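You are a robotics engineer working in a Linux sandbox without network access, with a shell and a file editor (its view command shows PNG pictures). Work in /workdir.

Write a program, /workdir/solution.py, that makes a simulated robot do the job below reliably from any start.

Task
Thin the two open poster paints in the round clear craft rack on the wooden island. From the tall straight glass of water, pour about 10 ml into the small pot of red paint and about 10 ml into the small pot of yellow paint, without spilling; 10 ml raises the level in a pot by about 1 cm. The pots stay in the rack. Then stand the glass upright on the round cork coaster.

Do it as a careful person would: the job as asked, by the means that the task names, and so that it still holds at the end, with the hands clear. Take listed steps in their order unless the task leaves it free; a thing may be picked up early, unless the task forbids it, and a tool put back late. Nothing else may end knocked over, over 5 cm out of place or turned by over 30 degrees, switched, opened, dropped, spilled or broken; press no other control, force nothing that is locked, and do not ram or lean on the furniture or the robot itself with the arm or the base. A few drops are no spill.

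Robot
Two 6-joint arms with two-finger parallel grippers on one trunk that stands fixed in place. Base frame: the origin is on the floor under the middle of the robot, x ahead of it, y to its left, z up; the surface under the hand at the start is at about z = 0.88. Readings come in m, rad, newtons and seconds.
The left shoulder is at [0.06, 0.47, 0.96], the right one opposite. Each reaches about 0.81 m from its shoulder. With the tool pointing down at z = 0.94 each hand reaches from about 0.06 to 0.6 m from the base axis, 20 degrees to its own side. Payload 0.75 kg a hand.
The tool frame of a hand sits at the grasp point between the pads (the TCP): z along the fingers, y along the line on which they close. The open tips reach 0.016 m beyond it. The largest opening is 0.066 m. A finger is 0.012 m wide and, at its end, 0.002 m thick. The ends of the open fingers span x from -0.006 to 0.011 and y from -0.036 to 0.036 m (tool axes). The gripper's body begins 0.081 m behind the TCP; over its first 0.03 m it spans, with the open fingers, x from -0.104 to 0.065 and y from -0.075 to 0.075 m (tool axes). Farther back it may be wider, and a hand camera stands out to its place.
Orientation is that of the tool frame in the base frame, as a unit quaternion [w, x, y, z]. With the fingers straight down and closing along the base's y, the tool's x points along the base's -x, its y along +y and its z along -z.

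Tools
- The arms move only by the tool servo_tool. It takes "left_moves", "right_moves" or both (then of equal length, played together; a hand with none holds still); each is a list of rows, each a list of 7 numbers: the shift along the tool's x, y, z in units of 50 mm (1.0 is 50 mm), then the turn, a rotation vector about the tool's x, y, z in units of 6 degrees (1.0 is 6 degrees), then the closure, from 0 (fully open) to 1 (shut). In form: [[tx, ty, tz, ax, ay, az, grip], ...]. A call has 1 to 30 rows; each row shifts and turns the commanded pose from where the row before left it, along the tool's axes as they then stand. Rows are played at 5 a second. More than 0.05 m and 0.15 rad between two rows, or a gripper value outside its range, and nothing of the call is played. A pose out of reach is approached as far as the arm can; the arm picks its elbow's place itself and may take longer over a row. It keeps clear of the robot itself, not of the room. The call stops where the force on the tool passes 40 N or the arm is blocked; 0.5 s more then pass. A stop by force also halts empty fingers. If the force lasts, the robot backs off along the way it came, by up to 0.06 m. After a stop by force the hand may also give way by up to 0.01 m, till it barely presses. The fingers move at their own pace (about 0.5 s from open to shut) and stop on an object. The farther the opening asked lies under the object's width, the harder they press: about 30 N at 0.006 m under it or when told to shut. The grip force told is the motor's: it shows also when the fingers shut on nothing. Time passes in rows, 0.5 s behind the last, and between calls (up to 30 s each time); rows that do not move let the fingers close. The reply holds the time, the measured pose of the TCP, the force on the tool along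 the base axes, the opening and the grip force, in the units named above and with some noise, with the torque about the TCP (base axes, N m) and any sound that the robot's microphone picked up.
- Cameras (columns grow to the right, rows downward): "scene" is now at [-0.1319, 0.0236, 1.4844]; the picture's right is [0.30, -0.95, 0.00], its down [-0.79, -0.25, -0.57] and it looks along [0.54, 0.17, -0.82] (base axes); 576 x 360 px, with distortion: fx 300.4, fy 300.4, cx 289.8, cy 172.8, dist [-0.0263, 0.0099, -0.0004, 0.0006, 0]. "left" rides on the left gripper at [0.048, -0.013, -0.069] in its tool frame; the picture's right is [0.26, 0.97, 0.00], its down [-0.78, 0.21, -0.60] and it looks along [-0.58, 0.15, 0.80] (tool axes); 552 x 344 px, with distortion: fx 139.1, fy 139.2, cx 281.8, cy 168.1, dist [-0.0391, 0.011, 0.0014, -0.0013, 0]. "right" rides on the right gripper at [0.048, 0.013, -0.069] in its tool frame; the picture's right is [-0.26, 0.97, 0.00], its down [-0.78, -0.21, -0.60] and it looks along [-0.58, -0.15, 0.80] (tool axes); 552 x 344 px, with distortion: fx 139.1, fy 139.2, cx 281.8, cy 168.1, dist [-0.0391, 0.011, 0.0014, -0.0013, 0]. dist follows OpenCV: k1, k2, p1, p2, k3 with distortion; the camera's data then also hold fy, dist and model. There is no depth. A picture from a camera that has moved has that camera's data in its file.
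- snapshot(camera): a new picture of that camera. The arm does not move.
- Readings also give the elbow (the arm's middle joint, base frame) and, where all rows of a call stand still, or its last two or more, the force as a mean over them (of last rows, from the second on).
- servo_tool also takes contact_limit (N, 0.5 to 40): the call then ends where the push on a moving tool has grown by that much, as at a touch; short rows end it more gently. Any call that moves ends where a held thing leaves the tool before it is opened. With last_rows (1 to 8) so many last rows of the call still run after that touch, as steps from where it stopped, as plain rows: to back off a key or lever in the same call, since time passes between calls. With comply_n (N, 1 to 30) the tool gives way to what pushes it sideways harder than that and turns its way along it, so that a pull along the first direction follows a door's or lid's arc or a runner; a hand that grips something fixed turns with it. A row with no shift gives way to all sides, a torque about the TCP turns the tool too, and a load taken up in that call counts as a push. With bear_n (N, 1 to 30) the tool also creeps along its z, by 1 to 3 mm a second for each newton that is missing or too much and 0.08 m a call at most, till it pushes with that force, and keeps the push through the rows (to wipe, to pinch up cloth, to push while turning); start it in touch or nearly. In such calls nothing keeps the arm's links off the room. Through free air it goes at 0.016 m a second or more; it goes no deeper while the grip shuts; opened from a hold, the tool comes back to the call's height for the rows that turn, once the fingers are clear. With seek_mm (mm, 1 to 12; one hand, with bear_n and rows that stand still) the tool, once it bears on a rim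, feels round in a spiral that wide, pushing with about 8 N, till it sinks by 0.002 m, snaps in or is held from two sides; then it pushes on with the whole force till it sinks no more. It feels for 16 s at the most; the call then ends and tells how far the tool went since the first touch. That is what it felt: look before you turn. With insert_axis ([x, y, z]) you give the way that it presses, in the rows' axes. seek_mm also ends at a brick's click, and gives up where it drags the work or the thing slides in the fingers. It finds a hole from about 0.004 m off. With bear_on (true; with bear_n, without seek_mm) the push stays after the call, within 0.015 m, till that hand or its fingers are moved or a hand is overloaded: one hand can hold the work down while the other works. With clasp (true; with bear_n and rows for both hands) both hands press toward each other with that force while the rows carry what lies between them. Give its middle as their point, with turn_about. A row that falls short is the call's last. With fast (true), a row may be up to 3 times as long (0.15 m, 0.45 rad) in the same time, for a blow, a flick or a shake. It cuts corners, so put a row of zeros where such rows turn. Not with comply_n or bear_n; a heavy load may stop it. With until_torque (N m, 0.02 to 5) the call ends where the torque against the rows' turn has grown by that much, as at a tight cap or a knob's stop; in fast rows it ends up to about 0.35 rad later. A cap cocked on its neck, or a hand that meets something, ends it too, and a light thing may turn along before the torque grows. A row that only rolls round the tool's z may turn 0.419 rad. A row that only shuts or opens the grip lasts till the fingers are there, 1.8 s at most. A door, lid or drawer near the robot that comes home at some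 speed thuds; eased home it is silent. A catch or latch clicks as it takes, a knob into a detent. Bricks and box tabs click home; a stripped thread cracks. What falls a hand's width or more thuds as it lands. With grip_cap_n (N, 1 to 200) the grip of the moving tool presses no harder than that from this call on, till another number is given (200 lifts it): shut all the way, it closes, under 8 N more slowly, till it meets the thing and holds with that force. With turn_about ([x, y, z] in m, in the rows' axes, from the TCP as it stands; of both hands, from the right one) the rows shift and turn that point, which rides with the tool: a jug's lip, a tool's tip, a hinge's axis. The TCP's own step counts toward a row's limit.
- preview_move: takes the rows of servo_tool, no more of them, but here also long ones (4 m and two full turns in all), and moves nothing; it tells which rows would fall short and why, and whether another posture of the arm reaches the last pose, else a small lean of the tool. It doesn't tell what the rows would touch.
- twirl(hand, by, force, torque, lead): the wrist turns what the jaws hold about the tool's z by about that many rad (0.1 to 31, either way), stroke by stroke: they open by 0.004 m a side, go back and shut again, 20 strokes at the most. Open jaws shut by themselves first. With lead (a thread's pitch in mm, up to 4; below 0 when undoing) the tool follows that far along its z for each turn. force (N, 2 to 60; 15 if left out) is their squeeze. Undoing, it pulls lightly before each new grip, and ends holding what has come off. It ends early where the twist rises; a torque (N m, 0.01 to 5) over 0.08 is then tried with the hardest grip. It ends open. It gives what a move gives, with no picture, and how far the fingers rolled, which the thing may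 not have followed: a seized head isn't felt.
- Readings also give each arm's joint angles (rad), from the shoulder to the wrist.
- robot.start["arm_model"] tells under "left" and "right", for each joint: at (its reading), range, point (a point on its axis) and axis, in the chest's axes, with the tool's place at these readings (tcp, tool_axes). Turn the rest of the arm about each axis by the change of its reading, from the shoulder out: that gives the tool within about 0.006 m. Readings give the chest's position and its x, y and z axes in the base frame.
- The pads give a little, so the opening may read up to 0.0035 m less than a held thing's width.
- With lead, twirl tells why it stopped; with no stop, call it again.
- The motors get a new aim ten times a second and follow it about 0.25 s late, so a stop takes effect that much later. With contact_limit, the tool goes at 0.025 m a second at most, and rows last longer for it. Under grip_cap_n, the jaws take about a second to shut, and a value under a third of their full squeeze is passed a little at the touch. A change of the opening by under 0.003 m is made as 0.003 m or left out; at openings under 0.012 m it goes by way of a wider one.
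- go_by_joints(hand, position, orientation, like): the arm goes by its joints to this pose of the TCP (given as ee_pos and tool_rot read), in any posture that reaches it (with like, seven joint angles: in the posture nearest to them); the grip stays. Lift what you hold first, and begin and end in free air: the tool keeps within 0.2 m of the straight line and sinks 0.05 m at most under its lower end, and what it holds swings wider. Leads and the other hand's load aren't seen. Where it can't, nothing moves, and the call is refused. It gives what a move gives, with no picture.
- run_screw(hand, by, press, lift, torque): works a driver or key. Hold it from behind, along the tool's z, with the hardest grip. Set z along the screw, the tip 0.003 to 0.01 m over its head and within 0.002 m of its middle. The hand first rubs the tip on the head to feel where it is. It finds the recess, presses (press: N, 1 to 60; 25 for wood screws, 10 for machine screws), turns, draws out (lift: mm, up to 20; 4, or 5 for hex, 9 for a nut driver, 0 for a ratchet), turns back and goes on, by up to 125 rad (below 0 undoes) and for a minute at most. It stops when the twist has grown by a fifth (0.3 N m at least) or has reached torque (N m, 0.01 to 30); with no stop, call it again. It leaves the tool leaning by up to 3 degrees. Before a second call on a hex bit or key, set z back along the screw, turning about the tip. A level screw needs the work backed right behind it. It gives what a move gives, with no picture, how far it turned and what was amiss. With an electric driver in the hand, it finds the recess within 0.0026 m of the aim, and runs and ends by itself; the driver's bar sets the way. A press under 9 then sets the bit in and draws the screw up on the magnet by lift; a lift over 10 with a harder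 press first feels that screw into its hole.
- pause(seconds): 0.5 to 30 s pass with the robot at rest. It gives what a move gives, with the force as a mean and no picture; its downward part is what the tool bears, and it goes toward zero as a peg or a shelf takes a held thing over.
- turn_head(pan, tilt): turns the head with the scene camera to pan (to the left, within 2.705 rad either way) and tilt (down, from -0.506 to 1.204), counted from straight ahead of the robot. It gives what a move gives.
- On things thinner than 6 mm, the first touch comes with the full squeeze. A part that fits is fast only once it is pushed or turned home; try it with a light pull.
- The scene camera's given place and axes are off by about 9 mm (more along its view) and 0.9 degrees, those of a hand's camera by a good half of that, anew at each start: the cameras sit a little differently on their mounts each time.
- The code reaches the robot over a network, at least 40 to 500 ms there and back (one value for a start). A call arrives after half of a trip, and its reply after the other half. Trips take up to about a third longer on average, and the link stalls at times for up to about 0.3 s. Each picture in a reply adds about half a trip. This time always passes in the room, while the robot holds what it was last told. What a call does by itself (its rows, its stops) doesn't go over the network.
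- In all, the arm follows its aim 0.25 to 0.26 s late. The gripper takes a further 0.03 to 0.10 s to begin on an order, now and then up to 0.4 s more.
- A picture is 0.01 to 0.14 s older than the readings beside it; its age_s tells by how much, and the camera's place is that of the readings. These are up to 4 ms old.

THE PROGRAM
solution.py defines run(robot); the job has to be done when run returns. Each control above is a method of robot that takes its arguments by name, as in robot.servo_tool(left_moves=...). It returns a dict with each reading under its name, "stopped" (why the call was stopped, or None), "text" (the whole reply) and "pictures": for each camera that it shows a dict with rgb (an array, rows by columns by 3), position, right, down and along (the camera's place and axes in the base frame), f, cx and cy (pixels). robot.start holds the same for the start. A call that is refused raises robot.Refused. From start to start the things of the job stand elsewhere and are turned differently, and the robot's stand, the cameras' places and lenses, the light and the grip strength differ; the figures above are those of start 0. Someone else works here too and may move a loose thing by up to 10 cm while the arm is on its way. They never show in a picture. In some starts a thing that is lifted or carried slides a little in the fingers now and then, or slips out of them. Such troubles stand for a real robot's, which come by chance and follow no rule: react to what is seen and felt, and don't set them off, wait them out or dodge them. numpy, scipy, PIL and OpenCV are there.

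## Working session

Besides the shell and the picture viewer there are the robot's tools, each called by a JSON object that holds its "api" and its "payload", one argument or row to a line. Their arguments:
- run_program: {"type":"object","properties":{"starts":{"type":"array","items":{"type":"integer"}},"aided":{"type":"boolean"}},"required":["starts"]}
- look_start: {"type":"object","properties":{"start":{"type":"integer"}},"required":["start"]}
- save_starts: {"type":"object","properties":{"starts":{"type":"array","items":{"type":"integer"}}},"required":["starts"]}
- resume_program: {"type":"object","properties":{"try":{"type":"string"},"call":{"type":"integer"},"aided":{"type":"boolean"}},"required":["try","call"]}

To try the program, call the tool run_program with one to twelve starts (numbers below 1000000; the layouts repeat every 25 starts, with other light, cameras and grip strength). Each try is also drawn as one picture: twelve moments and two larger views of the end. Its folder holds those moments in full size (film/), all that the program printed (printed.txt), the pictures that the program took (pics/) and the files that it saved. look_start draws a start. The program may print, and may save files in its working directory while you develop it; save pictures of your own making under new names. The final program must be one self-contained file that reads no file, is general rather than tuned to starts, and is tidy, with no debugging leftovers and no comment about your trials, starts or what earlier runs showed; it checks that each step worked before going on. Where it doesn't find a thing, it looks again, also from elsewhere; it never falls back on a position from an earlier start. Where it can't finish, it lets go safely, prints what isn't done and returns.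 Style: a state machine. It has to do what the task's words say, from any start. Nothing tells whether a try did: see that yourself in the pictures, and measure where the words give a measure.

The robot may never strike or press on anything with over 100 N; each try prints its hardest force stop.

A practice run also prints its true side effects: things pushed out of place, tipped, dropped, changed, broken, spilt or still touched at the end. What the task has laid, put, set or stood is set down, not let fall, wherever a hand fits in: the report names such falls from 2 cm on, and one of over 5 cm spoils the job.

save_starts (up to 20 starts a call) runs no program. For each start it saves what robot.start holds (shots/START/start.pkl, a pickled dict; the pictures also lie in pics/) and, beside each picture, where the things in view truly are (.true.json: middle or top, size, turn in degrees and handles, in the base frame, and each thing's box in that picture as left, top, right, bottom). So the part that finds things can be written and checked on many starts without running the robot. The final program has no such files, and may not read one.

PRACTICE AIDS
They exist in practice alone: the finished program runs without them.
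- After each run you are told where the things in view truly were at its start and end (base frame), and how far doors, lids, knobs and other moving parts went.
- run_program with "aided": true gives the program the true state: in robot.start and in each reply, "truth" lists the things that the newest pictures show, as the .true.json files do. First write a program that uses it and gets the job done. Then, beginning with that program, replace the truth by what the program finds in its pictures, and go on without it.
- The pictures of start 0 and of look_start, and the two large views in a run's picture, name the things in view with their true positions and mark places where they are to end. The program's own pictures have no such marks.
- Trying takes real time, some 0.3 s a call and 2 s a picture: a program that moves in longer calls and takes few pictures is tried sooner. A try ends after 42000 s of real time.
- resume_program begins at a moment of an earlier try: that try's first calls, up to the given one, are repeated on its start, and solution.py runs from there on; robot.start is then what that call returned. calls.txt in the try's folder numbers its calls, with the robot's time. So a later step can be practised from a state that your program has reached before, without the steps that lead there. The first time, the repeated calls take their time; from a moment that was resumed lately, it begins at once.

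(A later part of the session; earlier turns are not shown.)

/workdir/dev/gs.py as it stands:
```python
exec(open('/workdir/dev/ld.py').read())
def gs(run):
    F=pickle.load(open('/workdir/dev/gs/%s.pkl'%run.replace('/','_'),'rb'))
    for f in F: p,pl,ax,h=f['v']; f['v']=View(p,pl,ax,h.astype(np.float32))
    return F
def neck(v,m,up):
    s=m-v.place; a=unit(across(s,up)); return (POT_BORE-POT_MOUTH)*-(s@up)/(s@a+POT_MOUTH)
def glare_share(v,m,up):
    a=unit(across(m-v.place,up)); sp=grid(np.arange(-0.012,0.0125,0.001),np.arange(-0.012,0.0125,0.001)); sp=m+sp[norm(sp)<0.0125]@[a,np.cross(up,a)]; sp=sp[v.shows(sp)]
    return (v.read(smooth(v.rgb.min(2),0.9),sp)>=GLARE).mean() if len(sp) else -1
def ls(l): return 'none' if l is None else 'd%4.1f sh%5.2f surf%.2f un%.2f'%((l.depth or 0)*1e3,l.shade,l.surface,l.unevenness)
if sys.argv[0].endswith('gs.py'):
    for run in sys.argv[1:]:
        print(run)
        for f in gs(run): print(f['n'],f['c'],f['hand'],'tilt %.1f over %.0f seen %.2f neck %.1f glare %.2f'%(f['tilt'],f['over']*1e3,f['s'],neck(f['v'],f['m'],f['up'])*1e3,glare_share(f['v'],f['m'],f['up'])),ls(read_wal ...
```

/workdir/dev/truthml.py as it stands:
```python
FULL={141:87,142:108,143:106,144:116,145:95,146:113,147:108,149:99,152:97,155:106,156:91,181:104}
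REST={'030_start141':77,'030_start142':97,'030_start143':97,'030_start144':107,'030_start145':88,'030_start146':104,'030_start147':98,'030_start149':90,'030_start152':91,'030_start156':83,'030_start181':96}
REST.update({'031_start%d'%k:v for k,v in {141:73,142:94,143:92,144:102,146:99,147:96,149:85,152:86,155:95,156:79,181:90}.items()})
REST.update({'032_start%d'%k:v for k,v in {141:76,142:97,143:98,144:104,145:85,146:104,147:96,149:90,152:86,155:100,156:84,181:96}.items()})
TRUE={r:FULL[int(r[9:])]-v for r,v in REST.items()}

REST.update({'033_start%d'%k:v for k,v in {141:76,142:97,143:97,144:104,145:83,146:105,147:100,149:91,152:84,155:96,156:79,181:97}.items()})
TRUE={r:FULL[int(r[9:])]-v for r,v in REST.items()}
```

```bash
cd /workdir/dev; python lastd.py 065; cat lastd.py; cat gl3.py
```

```text
# last gauge frame of each pour beside its difference from the first
import sys; a=sys.argv[1:]; sys.argv=['x']
exec(open('/workdir/dev/gl3.py').read())
ims=[]; S=320
for run in runs(*a):
    for c,G in gauge(run).items():
        f=G[-1]; v=f['v']; m,up=f['m'],f['up']; ahead=unit(m-v.place); side=unit(np.cross(ahead,up)); vu=np.cross(side,ahead)
        side=side*(1 if f['hand']=='right' else -1)
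        g=grid(np.linspace(0.03,-0.035,S),np.linspace(-0.036,0.029,S)); P=m+g[:,:1]*vu+g[:,1:]*side
        uv=v.project(P).reshape(S,S,2).astype(np.float32)
        im=cv2.remap(np.ascontiguousarray(v.rgb[...,::-1]).astype(np.uint8),uv[...,0],uv[...,1],cv2.INTER_CUBIC)
        cv2.putText(im,'%s o%.0f'%(run,f['over']*1e3),(3,14),0,0.5,(255,255,255),1); ims.append(im)
tile(ims,6)
exec(open('/workdir/dev/gs.py').read())
import re,os
exec(open('truthml.py').read())
def runs(*pre): return [f[3:-4].replace('_','/') for p in pre for f in sorted(glob.glob('gs/%s*.pkl'%p))]
def gauge(run):
    F=gs(run); out={}
    for f in F:
        if f['tilt']>63.6 and f['over']<0.036: out.setdefault(f['c'],[]).append(f)
    return out
if sys.argv[0].endswith('gl3.py'):
  for run in runs(*sys.argv[1:]):
    txt=open('/workdir/runs/'+run.replace('/','_start')+'/printed.txt').read()
    for c,G in gauge(run).items():
        g=re.search(c+r' paint has got about ([\d.]+)',txt); L=[read_wall(f['v'],f['m'],f['up']) for f in G]
        gl=[glare_share(f['v'],f['m'],f['up']) for f in G]
        print(run,c[0],g and g.group(1),'T',TRUE.get(run.replace('/','_start')),'neck %.1f gl %.2f/%.2f'%(neck(G[-1]['v'],G[-1]['m'],G[-1]['up'])*1e3,gl[0],max(gl)),' '.join('x' if l is None else '%.1f/%02d'%((l.depth or 0)*1e3,100*l.shade) for l in L[-6:]))
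```

View /workdir/dev/s.png

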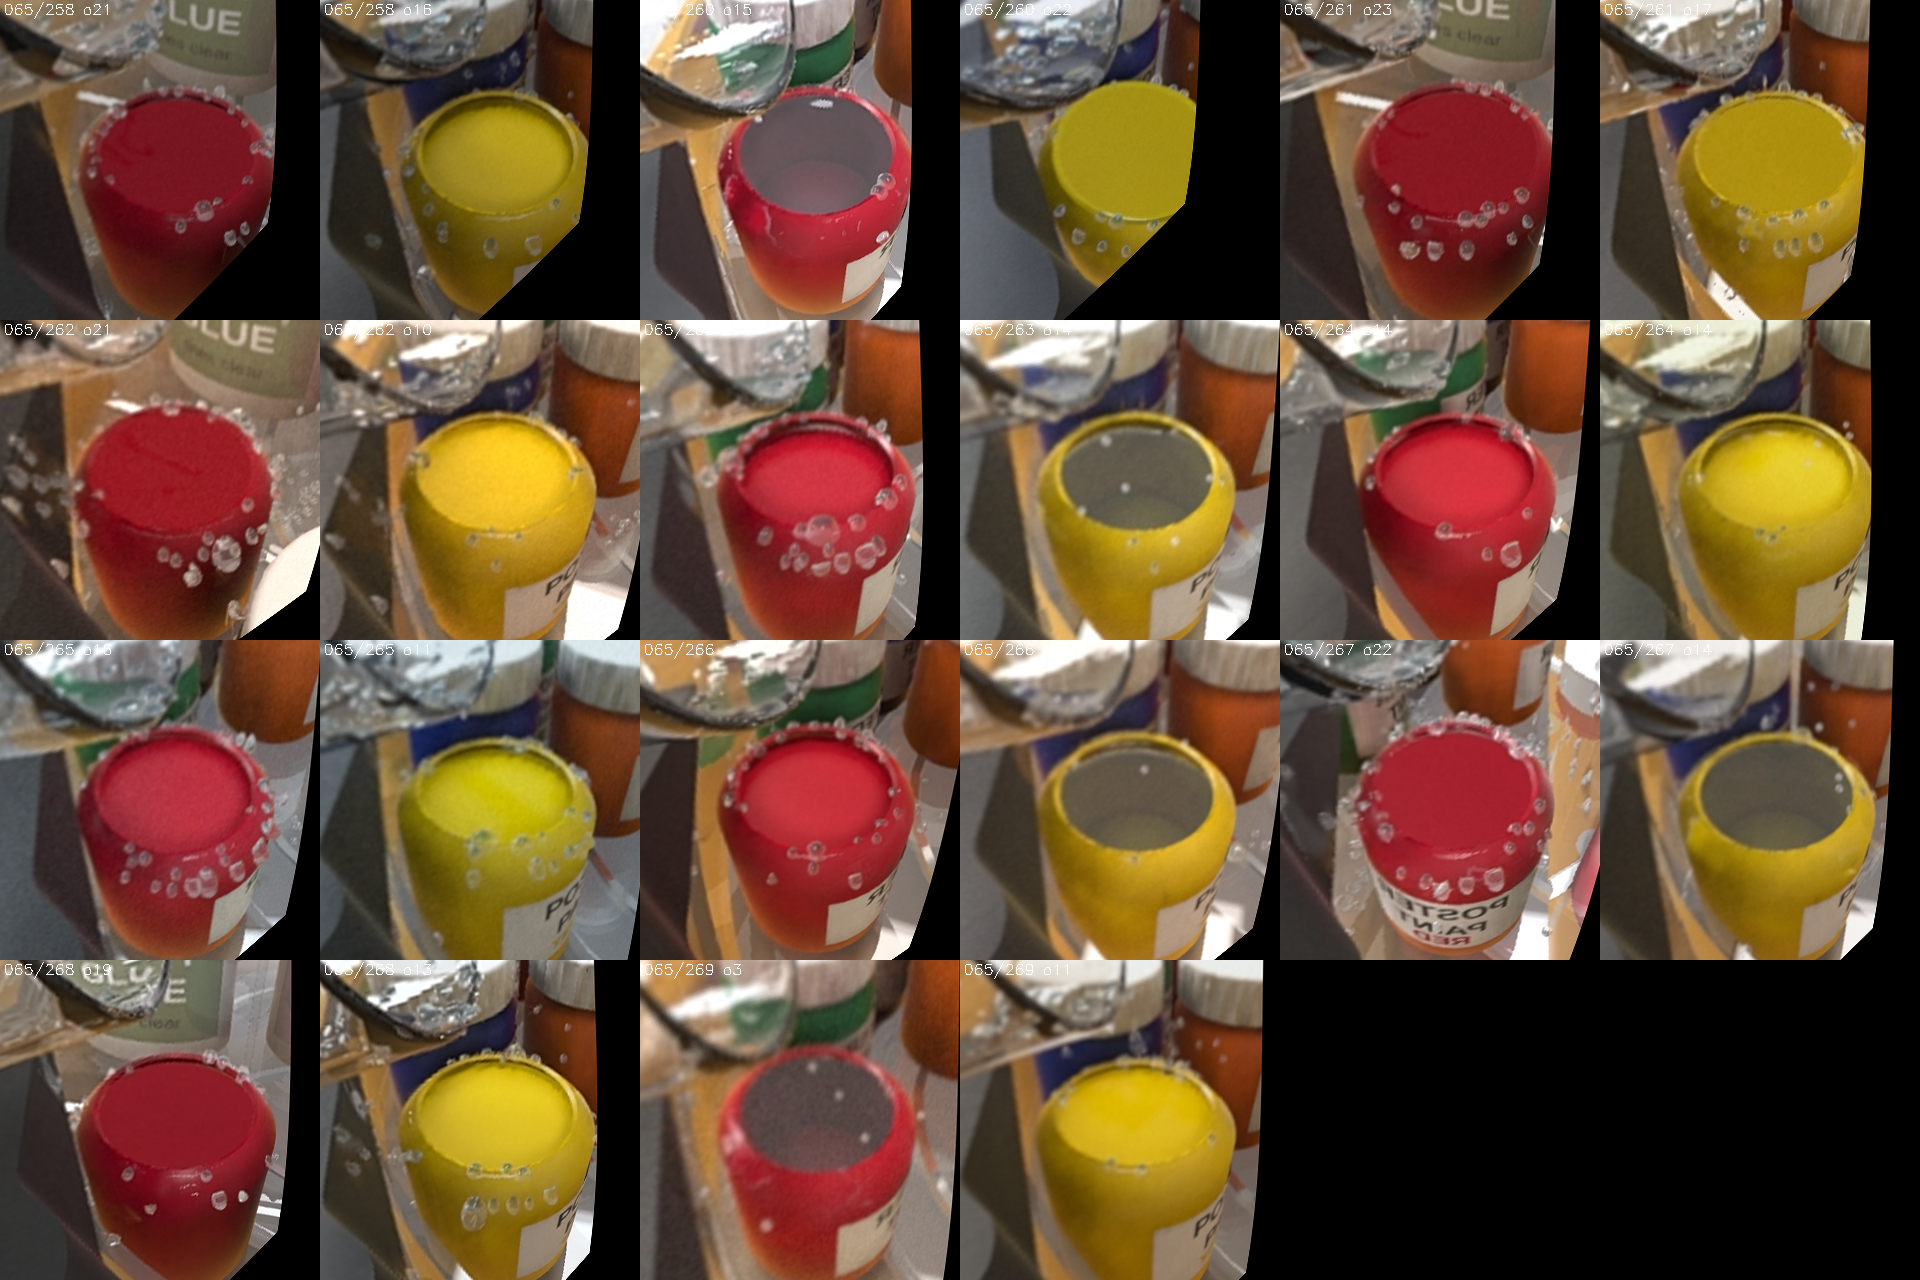

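{"api": "run_program", "payload": {
  "starts": [270,271,272,273,274,275,276,277,278,279,280,281]
}}

```text
start 270: the program ran to its end; ended at 259 s after 155 calls; force stops 0; side effects: none; picture: runs/068_start270/film.png
truly, at the start (base frame, m): tall glass middle [0.345, -0.248, 0.955], turned -131.0 degrees; poster paint pot middle [0.378, 0.039, 0.92], turned -90.0 degrees; poster paint pot middle [0.393, -0.099, 0.92], turned -90.0 degrees; coaster middle [0.617, -0.313, 0.883], turned 11.0 degrees; art brush middle [0.465, -0.136, 0.967], turned -90.0 degrees; wooden craft stick middle [0.443, -0.092, 0.983], turned -90.0 degrees; wooden craft stick middle [0.454, -0.093, 0.983], turned -90.0 degrees; wooden craft stick middle [0.465, -0.094, 0.984], turned -90.0 degrees; paint pot lid middle [0.35, 0.31, 0.886], turned -90.0 degrees; wooden craft stick middle [0.476, -0.094, 0.984], turned -90.0 degrees; paint pot lid middle [0.369, -0.056, 0.951], turned -90.0 degrees; paint pot lid middle [0.41, -0.039, 0.951], turned -90.0 degrees; paint pot lid middle [0.35, 0.25, 0.886], turned -90.0 degrees; poster paint pot middle [0.369, -0.056, 0.92], turned -90.0 degrees; glue cap middle [0.5, -0.038, 1.023], turned -90.0 degrees; paint pot lid middle [0.362, -0.009, 0.951], turned -90.0 degrees
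truly, at the end (base frame, m): tall glass middle [0.618, -0.314, 0.961], turned -58.0 degrees; poster paint pot middle [0.378, 0.039, 0.92], turned -90.0 degrees; poster paint pot middle [0.393, -0.099, 0.92], turned -90.0 degrees; coaster middle [0.617, -0.313, 0.883], turned 11.0 degrees; paint pot lid middle [0.35, 0.31, 0.886], turned -90.0 degrees; paint pot lid middle [0.35, 0.25, 0.886], turned -90.0 degrees; art brush middle [0.465, -0.135, 0.967], turned -90.0 degrees
truly, parts that move: craft turntable turns from 0 (shut) to 360 (open) degrees: -0 at the start, -0 to -0 on the way, -0 at the end
read_level: the level in the red pot does not show
The red paint has got about 9.0 ml.
The yellow paint has got about 9.0 ml.
Both paints are thinned; the glass is on the coaster.

start 271: the program ran to its end; ended at 560 s after 295 calls; force stops 0; side effects: something was spilt; picture: runs/068_start271/film.png
truly, at the start (base frame, m): tall glass middle [0.494, -0.047, 0.955], turned -68.0 degrees; poster paint pot middle [0.328, 0.208, 0.92], turned -90.0 degrees; poster paint pot middle [0.343, 0.07, 0.92], turned -90.0 degrees; coaster middle [0.499, -0.172, 0.883], turned 44.0 degrees; paint pot lid middle [0.319, 0.113, 0.951], turned -90.0 degrees; paint pot lid middle [0.312, 0.16, 0.951], turned -90.0 degrees; glue cap middle [0.42, 0.17, 1.029], turned -90.0 degrees; wooden craft stick middle [0.393, 0.077, 0.983], turned -90.0 degrees; paint pot lid middle [0.36, 0.13, 0.951], turned -90.0 degrees; wooden craft stick middle [0.404, 0.076, 0.983], turned -90.0 degrees; glue cap middle [0.414, 0.238, 1.029], turned -90.0 degrees; glue cap middle [0.45, 0.131, 1.023], turned -90.0 degrees; wooden craft stick middle [0.415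, 0.075, 0.984], turned -90.0 degrees; wooden craft stick middle [0.426, 0.075, 0.984], turned -90.0 degrees; poster paint pot middle [0.319, 0.113, 0.92], turned -90.0 degrees; poster paint pot middle [0.312, 0.16, 0.92], turned -90.0 degrees
truly, at the end (base frame, m): tall glass middle [0.501, -0.17, 0.961], turned -142.0 degrees; poster paint pot middle [0.328, 0.208, 0.92], turned -90.0 degrees; poster paint pot middle [0.343, 0.07, 0.92], turned -90.0 degrees; coaster middle [0.499, -0.172, 0.883], turned 44.0 degrees; glue cap middle [0.414, 0.238, 1.029], turned -90.0 degrees; paint pot lid middle [0.35, 0.41, 0.886], turned -90.0 degrees; paint pot lid middle [0.35, 0.35, 0.886], turned -90.0 degrees; glue cap middle [0.42, 0.17, 1.029], turned -90.0 degrees; craft glue bottle middle [0.414, 0.238, 0.954], turned -90.0 degrees; glue cap middle [0.45, 0.131, 1.023], turned -90.0 degrees; tacky glue bottle middle [0.42, 0.17, 0.956], turned -90.0 degrees; paint pot lid middle [0.312, 0.16, 0.951], turned -90.0 degrees
truly, parts that move: craft turntable turns from 0 (shut) to 360 (open) degrees: -0 at the start, -0 to -0 on the way, -0 at the end
pour: the lip is no longer over the red pot
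The red paint has got about 9.0 ml.
The yellow paint has got about 9.5 ml.
Both paints are thinned; the glass is on the coaster.

start 272: the program ran to its end; ended at 576 s after 325 calls; force stops 0; side effects: none; picture: runs/068_start272/film.png
truly, at the start (base frame, m): tall glass middle [0.309, -0.003, 0.955], turned 34.0 degrees; poster paint pot middle [0.241, 0.258, 0.92], turned -90.0 degrees; poster paint pot middle [0.256, 0.12, 0.92], turned -90.0 degrees; coaster middle [0.402, -0.189, 0.883], turned 122.0 degrees; glue cap middle [0.333, 0.22, 1.029], turned -90.0 degrees; glue cap middle [0.363, 0.181, 1.023], turned -90.0 degrees; wooden craft stick middle [0.317, 0.126, 0.983], turned -90.0 degrees; wooden craft stick middle [0.306, 0.127, 0.983], turned -90.0 degrees; wooden craft stick middle [0.328, 0.125, 0.984], turned -90.0 degrees; wooden craft stick middle [0.339, 0.125, 0.984], turned -90.0 degrees; glue cap middle [0.327, 0.288, 1.029], turned -90.0 degrees; art brush middle [0.328, 0.083, 0.967], turned -90.0 degrees; green pencil middle [0.373, 0.143, 0.971], turned -90.0 degrees; paint pot lid middle [0.274, 0.18, 0.951], turned -90.0 degrees; green pencil middle [0.387, 0.138, 0.968], turned -90.0 degrees; paint pot lid middle [0.232, 0.163, 0.951], turned -90.0 degrees
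truly, at the end (base frame, m): tall glass middle [0.403, -0.186, 0.961], turned -49.0 degrees; poster paint pot middle [0.241, 0.258, 0.92], turned -90.0 degrees; poster paint pot middle [0.256, 0.12, 0.92], turned -90.0 degrees; coaster middle [0.402, -0.188, 0.883], turned 122.0 degrees; glue cap middle [0.327, 0.288, 1.029], turned -90.0 degrees; glue cap middle [0.333, 0.22, 1.029], turned -90.0 degrees; paint pot lid middle [0.35, 0.46, 0.886], turned -90.0 degrees; craft glue bottle middle [0.327, 0.288, 0.954], turned -90.0 degrees; paint pot lid middle [0.35, 0.4, 0.886], turned -90.0 degrees; glue cap middle [0.363, 0.181, 1.023], turned -90.0 degrees; tacky glue bottle middle [0.333, 0.22, 0.956], turned -90.0 degrees; paint pot lid middle [0.225, 0.21, 0.951], turned -90.0 degrees; paper glue bottle middle [0.363, 0.181, 0.953], turned -90.0 degrees; paint pot lid middle [0.274, 0.18, 0.951], turned -90.0 degrees; craft turntable middle [0.347, 0.194, 0.928], turned to -0.0 degrees (shut 0.0, open 360.0); green pencil middle [0.373, 0.143, 0.971], turned -90.0 degrees
truly, parts that move: craft turntable turns from 0 (shut) to 360 (open) degrees: -0 at the start, -0 to -0 on the way, -0 at the end
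aim: the glass slid in the fingers
pour: the lip is no longer over the red pot
stand_aside: the place for the glass is too near the table's edge
aim: the left arm fell short of its aim
aim: the glass slid in the fingers
The red paint has got about 9.3 ml.
take: the glass may have been moved
The yellow paint has got about 8.8 ml.
Both paints are thinned; the glass is on the coaster.

start 273: the program ran to its end; ended at 350 s after 184 calls; force stops 0; side effects: none; picture: runs/068_start273/film.png
truly, at the start (base frame, m): tall glass middle [0.404, -0.263, 0.955], turned 72.0 degrees; poster paint pot middle [0.283, 0.058, 0.92], turned -90.0 degrees; poster paint pot middle [0.298, -0.08, 0.92], turned -90.0 degrees; coaster middle [0.549, -0.272, 0.883], turned -169.0 degrees; art brush middle [0.37, -0.117, 0.967], turned -90.0 degrees; wooden craft stick middle [0.348, -0.073, 0.983], turned -90.0 degrees; wooden craft stick middle [0.359, -0.074, 0.983], turned -90.0 degrees; wooden craft stick middle [0.37, -0.075, 0.984], turned -90.0 degrees; wooden craft stick middle [0.381, -0.075, 0.984], turned -90.0 degrees; paint pot lid middle [0.274, -0.037, 0.951], turned -90.0 degrees; glue cap middle [0.405, -0.019, 1.023], turned -90.0 degrees; green pencil middle [0.415, -0.057, 0.971], turned -90.0 degrees; paint pot lid middle [0.315, -0.02, 0.951], turned -90.0 degrees; green pencil middle [0.429, -0.062, 0.968], turned -90.0 degrees; glue cap middle [0.375, 0.02, 1.029], turned -90.0 degrees; poster paint pot middle [0.274, -0.037, 0.92], turned -90.0 degrees
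truly, at the end (base frame, m): tall glass middle [0.551, -0.269, 0.961], turned 108.0 degrees; poster paint pot middle [0.283, 0.058, 0.92], turned -90.0 degrees; poster paint pot middle [0.298, -0.08, 0.92], turned -90.0 degrees; coaster middle [0.549, -0.272, 0.883], turned -169.0 degrees; paint pot lid middle [0.3, 0.26, 0.886], turned -90.0 degrees; glue cap middle [0.369, 0.088, 1.029], turned -90.0 degrees; art brush middle [0.37, -0.117, 0.967], turned -90.0 degrees
truly, parts that move: craft turntable turns from 0 (shut) to 360 (open) degrees: -0 at the start, -0 to -0 on the way, -0 at the end
aim: the glass slid in the fingers
The red paint has got about 9.5 ml.
aim: the glass slid in the fingers
The yellow paint has got about 8.8 ml.
Both paints are thinned; the glass is on the coaster.

start 274: the program ran to its end; ended at 501 s after 262 calls; force stops 0; side effects: none; picture: runs/068_start274/film.png
truly, at the start (base frame, m): tall glass middle [0.441, -0.027, 0.955], turned 92.0 degrees; poster paint pot middle [0.486, 0.269, 0.92], turned -82.0 degrees; poster paint pot middle [0.474, 0.12, 0.92], turned -90.0 degrees; coaster middle [0.469, -0.15, 0.883], turned 43.0 degrees; paint pot lid middle [0.45, 0.163, 0.951], turned -90.0 degrees; paint pot lid middle [0.443, 0.21, 0.951], turned -90.0 degrees; poster paint pot middle [0.45, 0.163, 0.92], turned -90.0 degrees; paint pot lid middle [0.491, 0.18, 0.951], turned -90.0 degrees; poster paint pot middle [0.443, 0.21, 0.92], turned -90.0 degrees; wooden craft stick middle [0.524, 0.127, 0.983], turned -90.0 degrees; wooden craft stick middle [0.535, 0.126, 0.983], turned -90.0 degrees; wooden craft stick middle [0.546, 0.125, 0.984], turned -90.0 degrees; glue cap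 middle [0.551, 0.22, 1.029], turned -90.0 degrees; poster paint pot middle [0.491, 0.18, 0.92], turned -90.0 degrees; art brush middle [0.546, 0.083, 0.967], turned -90.0 degrees; wooden craft stick middle [0.557, 0.125, 0.984], turned -90.0 degrees
truly, at the end (base frame, m): tall glass middle [0.471, -0.149, 0.961], turned 90.0 degrees; poster paint pot middle [0.486, 0.269, 0.92], turned -82.0 degrees; poster paint pot middle [0.474, 0.12, 0.92], turned -90.0 degrees; coaster middle [0.47, -0.149, 0.883], turned 43.0 degrees; glue cap middle [0.545, 0.288, 1.029], turned -90.0 degrees; paint pot lid middle [0.35, 0.46, 0.886], turned -90.0 degrees; paint pot lid middle [0.35, 0.4, 0.886], turned -90.0 degrees; glue cap middle [0.551, 0.22, 1.029], turned -90.0 degrees; craft glue bottle middle [0.545, 0.288, 0.954], turned -90.0 degrees; paint pot lid middle [0.443, 0.21, 0.951], turned -90.0 degrees; poster paint pot middle [0.443, 0.21, 0.92], turned -90.0 degrees; glue cap middle [0.581, 0.181, 1.023], turned -90.0 degrees; paint pot lid middle [0.491, 0.18, 0.951], turned -90.0 degrees; tacky glue bottle middle [0.551, 0.22, 0.956], turned -90.0 degrees; paint pot lid middle [0.45, 0.163, 0.951], turned -90.0 degrees
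truly, parts that move: craft turntable turns from 0 (shut) to 360 (open) degrees: -0 at the start, -0 to -0 on the way, -0 at the end
aim: the glass slid in the fingers
The glass slid in the fingers and is put back.
The red paint has got about 9.3 ml.
The yellow paint has got about 8.9 ml.
Both paints are thinned; the glass is on the coaster.

start 275: the program ran to its end; ended at 341 s after 201 calls; force stops 0; side effects: none; picture: runs/068_start275/film.png
truly, at the start (base frame, m): tall glass middle [0.393, -0.059, 0.955], turned 12.0 degrees; poster paint pot middle [0.328, 0.258, 0.92], turned -90.0 degrees; poster paint pot middle [0.343, 0.12, 0.92], turned -90.0 degrees; coaster middle [0.522, -0.134, 0.883], turned 153.0 degrees; glue cap middle [0.42, 0.22, 1.029], turned -90.0 degrees; glue cap middle [0.414, 0.288, 1.029], turned -90.0 degrees; paint pot lid middle [0.312, 0.21, 0.951], turned -90.0 degrees; paint pot lid middle [0.319, 0.163, 0.951], turned -90.0 degrees; glue cap middle [0.45, 0.181, 1.023], turned -90.0 degrees; wooden craft stick middle [0.393, 0.127, 0.983], turned -90.0 degrees; paint pot lid middle [0.36, 0.18, 0.951], turned -90.0 degrees; wooden craft stick middle [0.404, 0.126, 0.983], turned -90.0 degrees; wooden craft stick middle [0.415, 0.125, 0.984], turned -90.0 degrees; wooden craft stick middle [0.426, 0.125, 0.984], turned -90.0 degrees; poster paint pot middle [0.312, 0.21, 0.92], turned -90.0 degrees; tacky glue bottle middle [0.42, 0.22, 0.956], turned -90.0 degrees
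truly, at the end (base frame, m): tall glass middle [0.522, -0.129, 0.961], turned -33.0 degrees; poster paint pot middle [0.328, 0.258, 0.92], turned -90.0 degrees; poster paint pot middle [0.343, 0.12, 0.92], turned -90.0 degrees; coaster middle [0.523, -0.133, 0.883], turned 153.0 degrees; glue cap middle [0.414, 0.288, 1.029], turned -90.0 degrees; glue cap middle [0.42, 0.22, 1.029], turned -90.0 degrees; paint pot lid middle [0.35, 0.46, 0.886], turned -90.0 degrees; craft glue bottle middle [0.414, 0.288, 0.954], turned -90.0 degrees; paint pot lid middle [0.35, 0.4, 0.886], turned -90.0 degrees; glue cap middle [0.45, 0.181, 1.023], turned -90.0 degrees; tacky glue bottle middle [0.42, 0.22, 0.956], turned -90.0 degrees; paint pot lid middle [0.312, 0.21, 0.951], turned -90.0 degrees; paint pot lid middle [0.36, 0.18, 0.951], turned -90.0 degrees; poster paint pot middle [0.312, 0.21, 0.92], turned -90.0 degrees; paint pot lid middle [0.319, 0.163, 0.951], turned -90.0 degrees; paper glue bottle middle [0.45, 0.181, 0.953], turned -90.0 degrees
truly, parts that move: craft turntable turns from 0 (shut) to 360 (open) degrees: -0 at the start, -0 to -0 on the way, -0 at the end
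The red paint has got about 9.4 ml.
The yellow paint has got about 9.0 ml.
Both paints are thinned; the glass is on the coaster.

start 276: the program ran to its end; ended at 418 s after 232 calls; force stops 0; side effects: none; picture: runs/068_start276/film.png
truly, at the start (base frame, m): tall glass middle [0.435, -0.085, 0.955], turned 63.0 degrees; poster paint pot middle [0.328, 0.208, 0.92], turned -90.0 degrees; poster paint pot middle [0.343, 0.07, 0.92], turned -90.0 degrees; coaster middle [0.617, -0.213, 0.883], turned -10.0 degrees; paint pot lid middle [0.319, 0.113, 0.951], turned -90.0 degrees; glue cap middle [0.42, 0.17, 1.029], turned -90.0 degrees; paint pot lid middle [0.312, 0.16, 0.951], turned -90.0 degrees; wooden craft stick middle [0.393, 0.077, 0.983], turned -90.0 degrees; paint pot lid middle [0.36, 0.13, 0.951], turned -90.0 degrees; wooden craft stick middle [0.404, 0.076, 0.983], turned -90.0 degrees; glue cap middle [0.414, 0.238, 1.029], turned -90.0 degrees; wooden craft stick middle [0.415, 0.075, 0.984], turned -90.0 degrees; glue cap middle [0.45, 0.131, 1.023], turned -90.0 degrees; wooden craft stick middle [0.426, 0.075, 0.984], turned -90.0 degrees; poster paint pot middle [0.319, 0.113, 0.92], turned -90.0 degrees; poster paint pot middle [0.312, 0.16, 0.92], turned -90.0 degrees
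truly, at the end (base frame, m): tall glass middle [0.622, -0.214, 0.961], turned 36.0 degrees; poster paint pot middle [0.328, 0.208, 0.92], turned -90.0 degrees; poster paint pot middle [0.343, 0.07, 0.92], turned -90.0 degrees; coaster middle [0.617, -0.213, 0.883], turned -10.0 degrees; glue cap middle [0.414, 0.238, 1.029], turned -90.0 degrees; paint pot lid middle [0.4, 0.41, 0.886], turned -90.0 degrees; glue cap middle [0.42, 0.17, 1.029], turned -90.0 degrees; paint pot lid middle [0.4, 0.35, 0.886], turned -90.0 degrees; craft glue bottle middle [0.414, 0.238, 0.954], turned -90.0 degrees; glue cap middle [0.45, 0.131, 1.023], turned -90.0 degrees; tacky glue bottle middle [0.42, 0.17, 0.956], turned -90.0 degrees; paint pot lid middle [0.312, 0.16, 0.951], turned -90.0 degrees
truly, parts that move: craft turntable turns from 0 (shut) to 360 (open) degrees: -0 at the start, -0 to -0 on the way, -0 at the end
The red paint has got about 9.5 ml.
The yellow paint has got about 9.2 ml.
Both paints are thinned; the glass is on the coaster.

start 277: the program ran to its end; ended at 319 s after 187 calls; force stops 0; side effects: none; picture: runs/068_start277/film.png
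truly, at the start (base frame, m): tall glass middle [0.389, 0.021, 0.955], turned -131.0 degrees; poster paint pot middle [0.414, 0.268, 0.92], turned 80.0 degrees; poster paint pot middle [0.412, 0.12, 0.92], turned -90.0 degrees; coaster middle [0.584, -0.081, 0.883], turned -68.0 degrees; paint pot lid middle [0.381, 0.21, 0.951], turned -90.0 degrees; paint pot lid middle [0.388, 0.163, 0.951], turned -90.0 degrees; glue cap middle [0.489, 0.22, 1.029], turned -90.0 degrees; glue cap middle [0.483, 0.288, 1.029], turned -90.0 degrees; paint pot lid middle [0.429, 0.18, 0.951], turned -90.0 degrees; poster paint pot middle [0.381, 0.21, 0.92], turned -90.0 degrees; wooden craft stick middle [0.462, 0.127, 0.983], turned -90.0 degrees; poster paint pot middle [0.388, 0.163, 0.92], turned -90.0 degrees; wooden craft stick middle [0.473, 0.126, 0.983], turned -90.0 degrees; glue cap middle [0.519, 0.181, 1.023], turned -90.0 degrees; wooden craft stick middle [0.484, 0.125, 0.984], turned -90.0 degrees; poster paint pot middle [0.429, 0.18, 0.92], turned -90.0 degrees
truly, at the end (base frame, m): tall glass middle [0.582, -0.076, 0.961], turned -175.0 degrees; poster paint pot middle [0.412, 0.266, 0.92], turned 82.0 degrees; poster paint pot middle [0.414, 0.119, 0.92], turned -89.0 degrees; coaster middle [0.585, -0.08, 0.883], turned -68.0 degrees; glue cap middle [0.481, 0.288, 1.029], turned -89.0 degrees; glue cap middle [0.488, 0.22, 1.029], turned -89.0 degrees; paint pot lid middle [0.45, 0.46, 0.886], turned -90.0 degrees; craft glue bottle middle [0.481, 0.288, 0.954], turned -89.0 degrees; paint pot lid middle [0.45, 0.4, 0.886], turned -90.0 degrees; paint pot lid middle [0.381, 0.207, 0.951], turned -89.0 degrees; glue cap middle [0.519, 0.182, 1.023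], turned -89.0 degrees; tacky glue bottle middle [0.488, 0.22, 0.956], turned -89.0 degrees; paint pot lid middle [0.43, 0.178, 0.951], turned -89.0 degrees; poster paint pot middle [0.381, 0.207, 0.92], turned -89.0 degrees; paint pot lid middle [0.389, 0.16, 0.951], turned -89.0 degrees
truly, parts that move: craft turntable turns from 0 (shut) to 360 (open) degrees: -0 at the start, -0 to 1.5 on the way, 1.5 at the end
The red paint has got about 8.8 ml.
The yellow paint has got about 10.0 ml.
Both paints are thinned; the glass is on the coaster.

start 278: the program ran to its end; ended at 374 s after 221 calls; force stops 0; side effects: none; picture: runs/068_start278/film.png
truly, at the start (base frame, m): tall glass middle [0.454, -0.276, 0.955], turned -28.0 degrees; poster paint pot middle [0.378, 0.137, 0.92], turned -90.0 degrees; poster paint pot middle [0.393, -0.001, 0.92], turned -90.0 degrees; coaster middle [0.664, -0.212, 0.883], turned 24.0 degrees; art brush middle [0.465, -0.038, 0.967], turned -90.0 degrees; wooden craft stick middle [0.443, 0.006, 0.983], turned -90.0 degrees; wooden craft stick middle [0.454, 0.005, 0.983], turned -90.0 degrees; paint pot lid middle [0.35, 0.41, 0.886], turned -90.0 degrees; wooden craft stick middle [0.465, 0.004, 0.984], turned -90.0 degrees; wooden craft stick middle [0.476, 0.004, 0.984], turned -90.0 degrees; paint pot lid middle [0.369, 0.042, 0.951], turned -90.0 degrees; paint pot lid middle [0.35, 0.35, 0.886], turned -90.0 degrees; paint pot lid middle [0.41, 0.059, 0.951], turned -90.0 degrees; poster paint pot middle [0.369, 0.042, 0.92], turned -90.0 degrees; glue cap middle [0.5, 0.06, 1.023], turned -90.0 degrees; green pencil middle [0.51, 0.022, 0.971], turned -90.0 degrees
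truly, at the end (base frame, m): tall glass middle [0.671, -0.214, 0.961], turned -77.0 degrees; poster paint pot middle [0.378, 0.137, 0.92], turned -90.0 degrees; poster paint pot middle [0.393, -0.001, 0.92], turned -90.0 degrees; coaster middle [0.664, -0.212, 0.883], turned 24.0 degrees; paint pot lid middle [0.35, 0.41, 0.886], turned -90.0 degrees; paint pot lid middle [0.35, 0.35, 0.886], turned -90.0 degrees; glue cap middle [0.464, 0.167, 1.029], turned -90.0 degrees; craft glue bottle middle [0.464, 0.167, 0.954], turned -90.0 degrees
truly, parts that move: craft turntable turns from 0 (shut) to 360 (open) degrees: -0 at the start, -0 to -0 on the way, -0 at the end
The red paint has got about 9.4 ml.
The yellow paint has got about 10.7 ml.
Both paints are thinned; the glass is on the coaster.

start 279: the program ran to its end; ended at 265 s after 149 calls; force stops 0; side effects: none; picture: runs/068_start279/film.png
truly, at the start (base frame, m): tall glass middle [0.283, -0.252, 0.955], turned -48.0 degrees; poster paint pot middle [0.378, -0.017, 0.92], turned -90.0 degrees; poster paint pot middle [0.393, -0.155, 0.92], turned -90.0 degrees; coaster middle [0.536, -0.334, 0.883], turned -131.0 degrees; art brush middle [0.465, -0.192, 0.967], turned -90.0 degrees; wooden craft stick middle [0.443, -0.148, 0.983], turned -90.0 degrees; wooden craft stick middle [0.454, -0.149, 0.983], turned -90.0 degrees; wooden craft stick middle [0.465, -0.15, 0.984], turned -90.0 degrees; paint pot lid middle [0.35, 0.26, 0.886], turned -90.0 degrees; wooden craft stick middle [0.476, -0.15, 0.984], turned -90.0 degrees; paint pot lid middle [0.369, -0.112, 0.951], turned -90.0 degrees; poster paint pot middle [0.369, -0.112, 0.92], turned -90.0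 degrees; paint pot lid middle [0.41, -0.095, 0.951], turned -90.0 degrees; paint pot lid middle [0.35, 0.2, 0.886], turned -90.0 degrees; green pencil middle [0.51, -0.132, 0.971], turned -90.0 degrees; glue cap middle [0.5, -0.094, 1.023], turned -90.0 degrees
truly, at the end (base frame, m): tall glass middle [0.538, -0.333, 0.961], turned -88.0 degrees; poster paint pot middle [0.378, -0.017, 0.92], turned -90.0 degrees; poster paint pot middle [0.393, -0.155, 0.92], turned -90.0 degrees; coaster middle [0.537, -0.334, 0.883], turned -131.0 degrees; art brush middle [0.465, -0.192, 0.967], turned -90.0 degrees; paint pot lid middle [0.35, 0.26, 0.886], turned -90.0 degrees; wooden craft stick middle [0.443, -0.148, 0.982], turned -90.0 degrees; wooden craft stick middle [0.454, -0.149, 0.983], turned -90.0 degrees; wooden craft stick middle [0.465, -0.149, 0.984], turned -90.0 degrees; wooden craft stick middle [0.476, -0.15, 0.984], turned -90.0 degrees; paint pot lid middle [0.35, 0.2, 0.886], turned -90.0 degrees
truly, parts that move: craft turntable turns from 0 (shut) to 360 (open) degrees: -0 at the start, -0 to -0 on the way, -0 at the end
The red paint has got about 9.9 ml.
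The yellow paint has got about 9.5 ml.
Both paints are thinned; the glass is on the coaster.

start 280: the program ran to its end; ended at 334 s after 188 calls; force stops 0; side effects: none; picture: runs/068_start280/film.png
truly, at the start (base frame, m): tall glass middle [0.327, -0.089, 0.955], turned -71.0 degrees; poster paint pot middle [0.378, 0.169, 0.92], turned -90.0 degrees; poster paint pot middle [0.393, 0.031, 0.92], turned -90.0 degrees; coaster middle [0.586, -0.15, 0.883], turned -67.0 degrees; paint pot lid middle [0.369, 0.074, 0.951], turned -90.0 degrees; paint pot lid middle [0.362, 0.121, 0.951], turned -90.0 degrees; glue cap middle [0.47, 0.131, 1.029], turned -90.0 degrees; paint pot lid middle [0.411, 0.091, 0.951], turned -90.0 degrees; wooden craft stick middle [0.443, 0.038, 0.983], turned -90.0 degrees; wooden craft stick middle [0.454, 0.037, 0.983], turned -90.0 degrees; poster paint pot middle [0.369, 0.074, 0.92], turned -90.0 degrees; poster paint pot middle [0.362, 0.121, 0.92], turned -90.0 degrees; wooden craft stick middle [0.465, 0.036, 0.984], turned -90.0 degrees; glue cap middle [0.464, 0.199, 1.029], turned -90.0 degrees; glue cap middle [0.5, 0.092, 1.023], turned -90.0 degrees; wooden craft stick middle [0.476, 0.036, 0.984], turned -90.0 degrees
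truly, at the end (base frame, m): tall glass middle [0.585, -0.145, 0.961], turned -124.0 degrees; poster paint pot middle [0.378, 0.169, 0.92], turned -90.0 degrees; poster paint pot middle [0.393, 0.031, 0.92], turned -90.0 degrees; coaster middle [0.586, -0.15, 0.883], turned -67.0 degrees; paint pot lid middle [0.35, 0.45, 0.886], turned -90.0 degrees; paint pot lid middle [0.35, 0.51, 0.886], turned -90.0 degrees; glue cap middle [0.464, 0.199, 1.029], turned -90.0 degrees; glue cap middle [0.47, 0.131, 1.029], turned -90.0 degrees; craft glue bottle middle [0.464, 0.199, 0.954], turned -90.0 degrees
truly, parts that move: craft turntable turns from 0 (shut) to 360 (open) degrees: -0 at the start, -0 to -0 on the way, -0 at the end
The red paint has got about 10.1 ml.
The yellow paint has got about 8.8 ml.
Both paints are thinned; the glass is on the coaster.

start 281: the program ran to its end; ended at 604 s after 359 calls; force stops 0; side effects: none; picture: runs/068_start281/film.png
truly, at the start (base frame, m): tall glass middle [0.591, -0.107, 0.955], turned -136.0 degrees; poster paint pot middle [0.45, 0.158, 0.92], turned -90.0 degrees; poster paint pot middle [0.465, 0.02, 0.92], turned -90.0 degrees; coaster middle [0.546, -0.25, 0.883], turned 37.0 degrees; paint pot lid middle [0.434, 0.11, 0.951], turned -90.0 degrees; paint pot lid middle [0.441, 0.063, 0.951], turned -90.0 degrees; poster paint pot middle [0.434, 0.11, 0.92], turned -90.0 degrees; paint pot lid middle [0.482, 0.08, 0.951], turned -90.0 degrees; poster paint pot middle [0.441, 0.063, 0.92], turned -90.0 degrees; wooden craft stick middle [0.515, 0.027, 0.983], turned -90.0 degrees; glue cap middle [0.542, 0.12, 1.029], turned -90.0 degrees; wooden craft stick middle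 [0.526, 0.026, 0.983], turned -90.0 degrees; glue cap middle [0.536, 0.188, 1.029], turned -90.0 degrees; poster paint pot middle [0.482, 0.08, 0.92], turned -90.0 degrees; wooden craft stick middle [0.537, 0.025, 0.984], turned -90.0 degrees; wooden craft stick middle [0.548, 0.025, 0.984], turned -90.0 degrees
truly, at the end (base frame, m): tall glass middle [0.549, -0.252, 0.961], turned -166.0 degrees; poster paint pot middle [0.45, 0.158, 0.92], turned -90.0 degrees; poster paint pot middle [0.465, 0.02, 0.92], turned -90.0 degrees; coaster middle [0.546, -0.25, 0.883], turned 37.0 degrees; glue cap middle [0.536, 0.188, 1.029], turned -90.0 degrees; paint pot lid middle [0.5, 0.36, 0.886], turned -90.0 degrees; paint pot lid middle [0.5, 0.3, 0.886], turned -90.0 degrees
truly, parts that move: craft turntable turns from 0 (shut) to 360 (open) degrees: -0 at the start, -0 to -0 on the way, -0 at the end
stand_aside: the place for the glass is too near the table's edge
take: the glass may have been moved
stand_aside: the place for the glass is too near the table's edge
pour: the lip is no longer over the red pot
The red paint has got about 9.6 ml.
The yellow paint has got about 10.0 ml.
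Both paints are thinned; the glass is on the coaster.
```

```bash
cd /workdir/dev; cmp ../solution.py solution_068.py && echo same; python gset.py 068 | tail -1; python gl3.py 068; python lastd.py 068
```

```text
same
('068/281', 31)
068/270 r 9.0 T None neck 3.0 gl 0.00/0.02 8.9/65 4.4/45 0.0/00 4.3/53 4.4/53 0.0/00
068/270 y 9.0 T None neck 2.6 gl 0.00/0.01 10.1/75 10.0/80 6.7/64 5.6/14 5.3/13 4.5/09
068/271 r 9.0 T None neck 3.1 gl 0.00/0.02 5.6/05 5.9/07 5.7/08 4.8/07 0.0/04 0.0/02
068/271 y 9.5 T None neck 2.5 gl 0.00/0.00 11.8/76 11.8/77 11.1/74 10.6/81 6.3/64 4.2/21
068/272 r 9.3 T None neck 2.2 gl 0.00/0.01 10.0/65 7.3/76 6.6/72 7.3/59 5.9/54 3.3/23
068/272 y 8.8 T None neck 2.6 gl 0.00/0.00 11.4/78 10.5/76 7.8/65 5.8/49 6.1/35 3.8/32
068/273 r 9.5 T None neck 2.7 gl 0.00/0.00 10.9/85 10.7/83 7.7/81 7.0/76 4.1/49 0.0/00
068/273 y 8.8 T None neck 2.4 gl 0.00/0.00 11.3/74 11.3/75 10.3/72 7.6/72 4.1/41 3.7/33
068/274 r 9.3 T None neck 2.6 gl 0.00/0.00 10.5/62 10.1/62 10.2/73 7.2/65 4.3/40 5.2/19
068/274 y 8.9 T None neck 2.4 gl 0.00/0.00 10.3/52 8.3/47 6.8/41 5.8/32 5.1/28 3.4/18
068/275 r 9.4 T None neck 2.4 gl 0.00/0.05 10.5/71 9.4/67 8.1/59 6.0/22 3.7/01 0.0/01
068/275 y 9.0 T None neck 2.3 gl 0.00/0.00 11.0/72 7.0/50 7.0/54 3.4/05 3.1/03 2.9/02
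068/276 r 9.5 T None neck 2.9 gl 0.00/0.02 10.5/61 10.8/61 9.6/71 9.4/72 4.5/05 0.0/01
068/276 y 9.2 T None neck 2.3 gl 0.00/0.00 9.7/66 7.5/55 6.1/45 5.0/30 5.4/29 4.2/19
068/277 r 8.8 T None neck 2.9 gl 0.00/0.03 8.5/74 5.4/57 4.8/06 4.5/06 4.2/05 0.0/02
068/277 y 10.0 T None neck 2.5 gl 0.00/0.00 11.5/78 10.4/75 9.4/76 5.8/54 6.6/31 3.1/11
068/278 r 9.4 T None neck 2.5 gl 0.00/0.00 10.6/62 10.6/63 10.0/66 6.1/57 4.2/42 4.0/19
068/278 y 10.7 T None neck 2.2 gl 0.00/0.00 11.9/76 12.0/74 11.6/76 9.1/75 4.6/42 2.7/05
068/279 r 9.9 T None neck 2.3 gl 0.00/0.00 10.9/65 11.0/65 10.9/63 9.3/67 5.1/20 3.8/10
068/279 y 9.5 T None neck 2.2 gl 0.00/0.00 9.9/38 10.1/69 10.1/73 7.7/64 3.7/04 3.4/22
068/280 r 10.1 T None neck 2.6 gl 0.00/0.00 10.4/65 9.6/70 7.8/67 4.7/48 4.2/27 5.1/12
068/280 y 8.8 T None neck 2.4 gl 0.00/0.02 10.9/80 9.9/39 9.2/79 6.8/62 5.4/05 4.8/06
068/281 r 9.6 T None neck 2.9 gl 0.00/0.00 10.7/91 8.7/87 7.6/68 7.2/72 5.0/57 5.0/20
068/281 y 10.0 T None neck 2.5 gl 0.00/0.01 11.3/74 10.1/76 8.8/68 3.8/09 5.3/11 0.0/00
```

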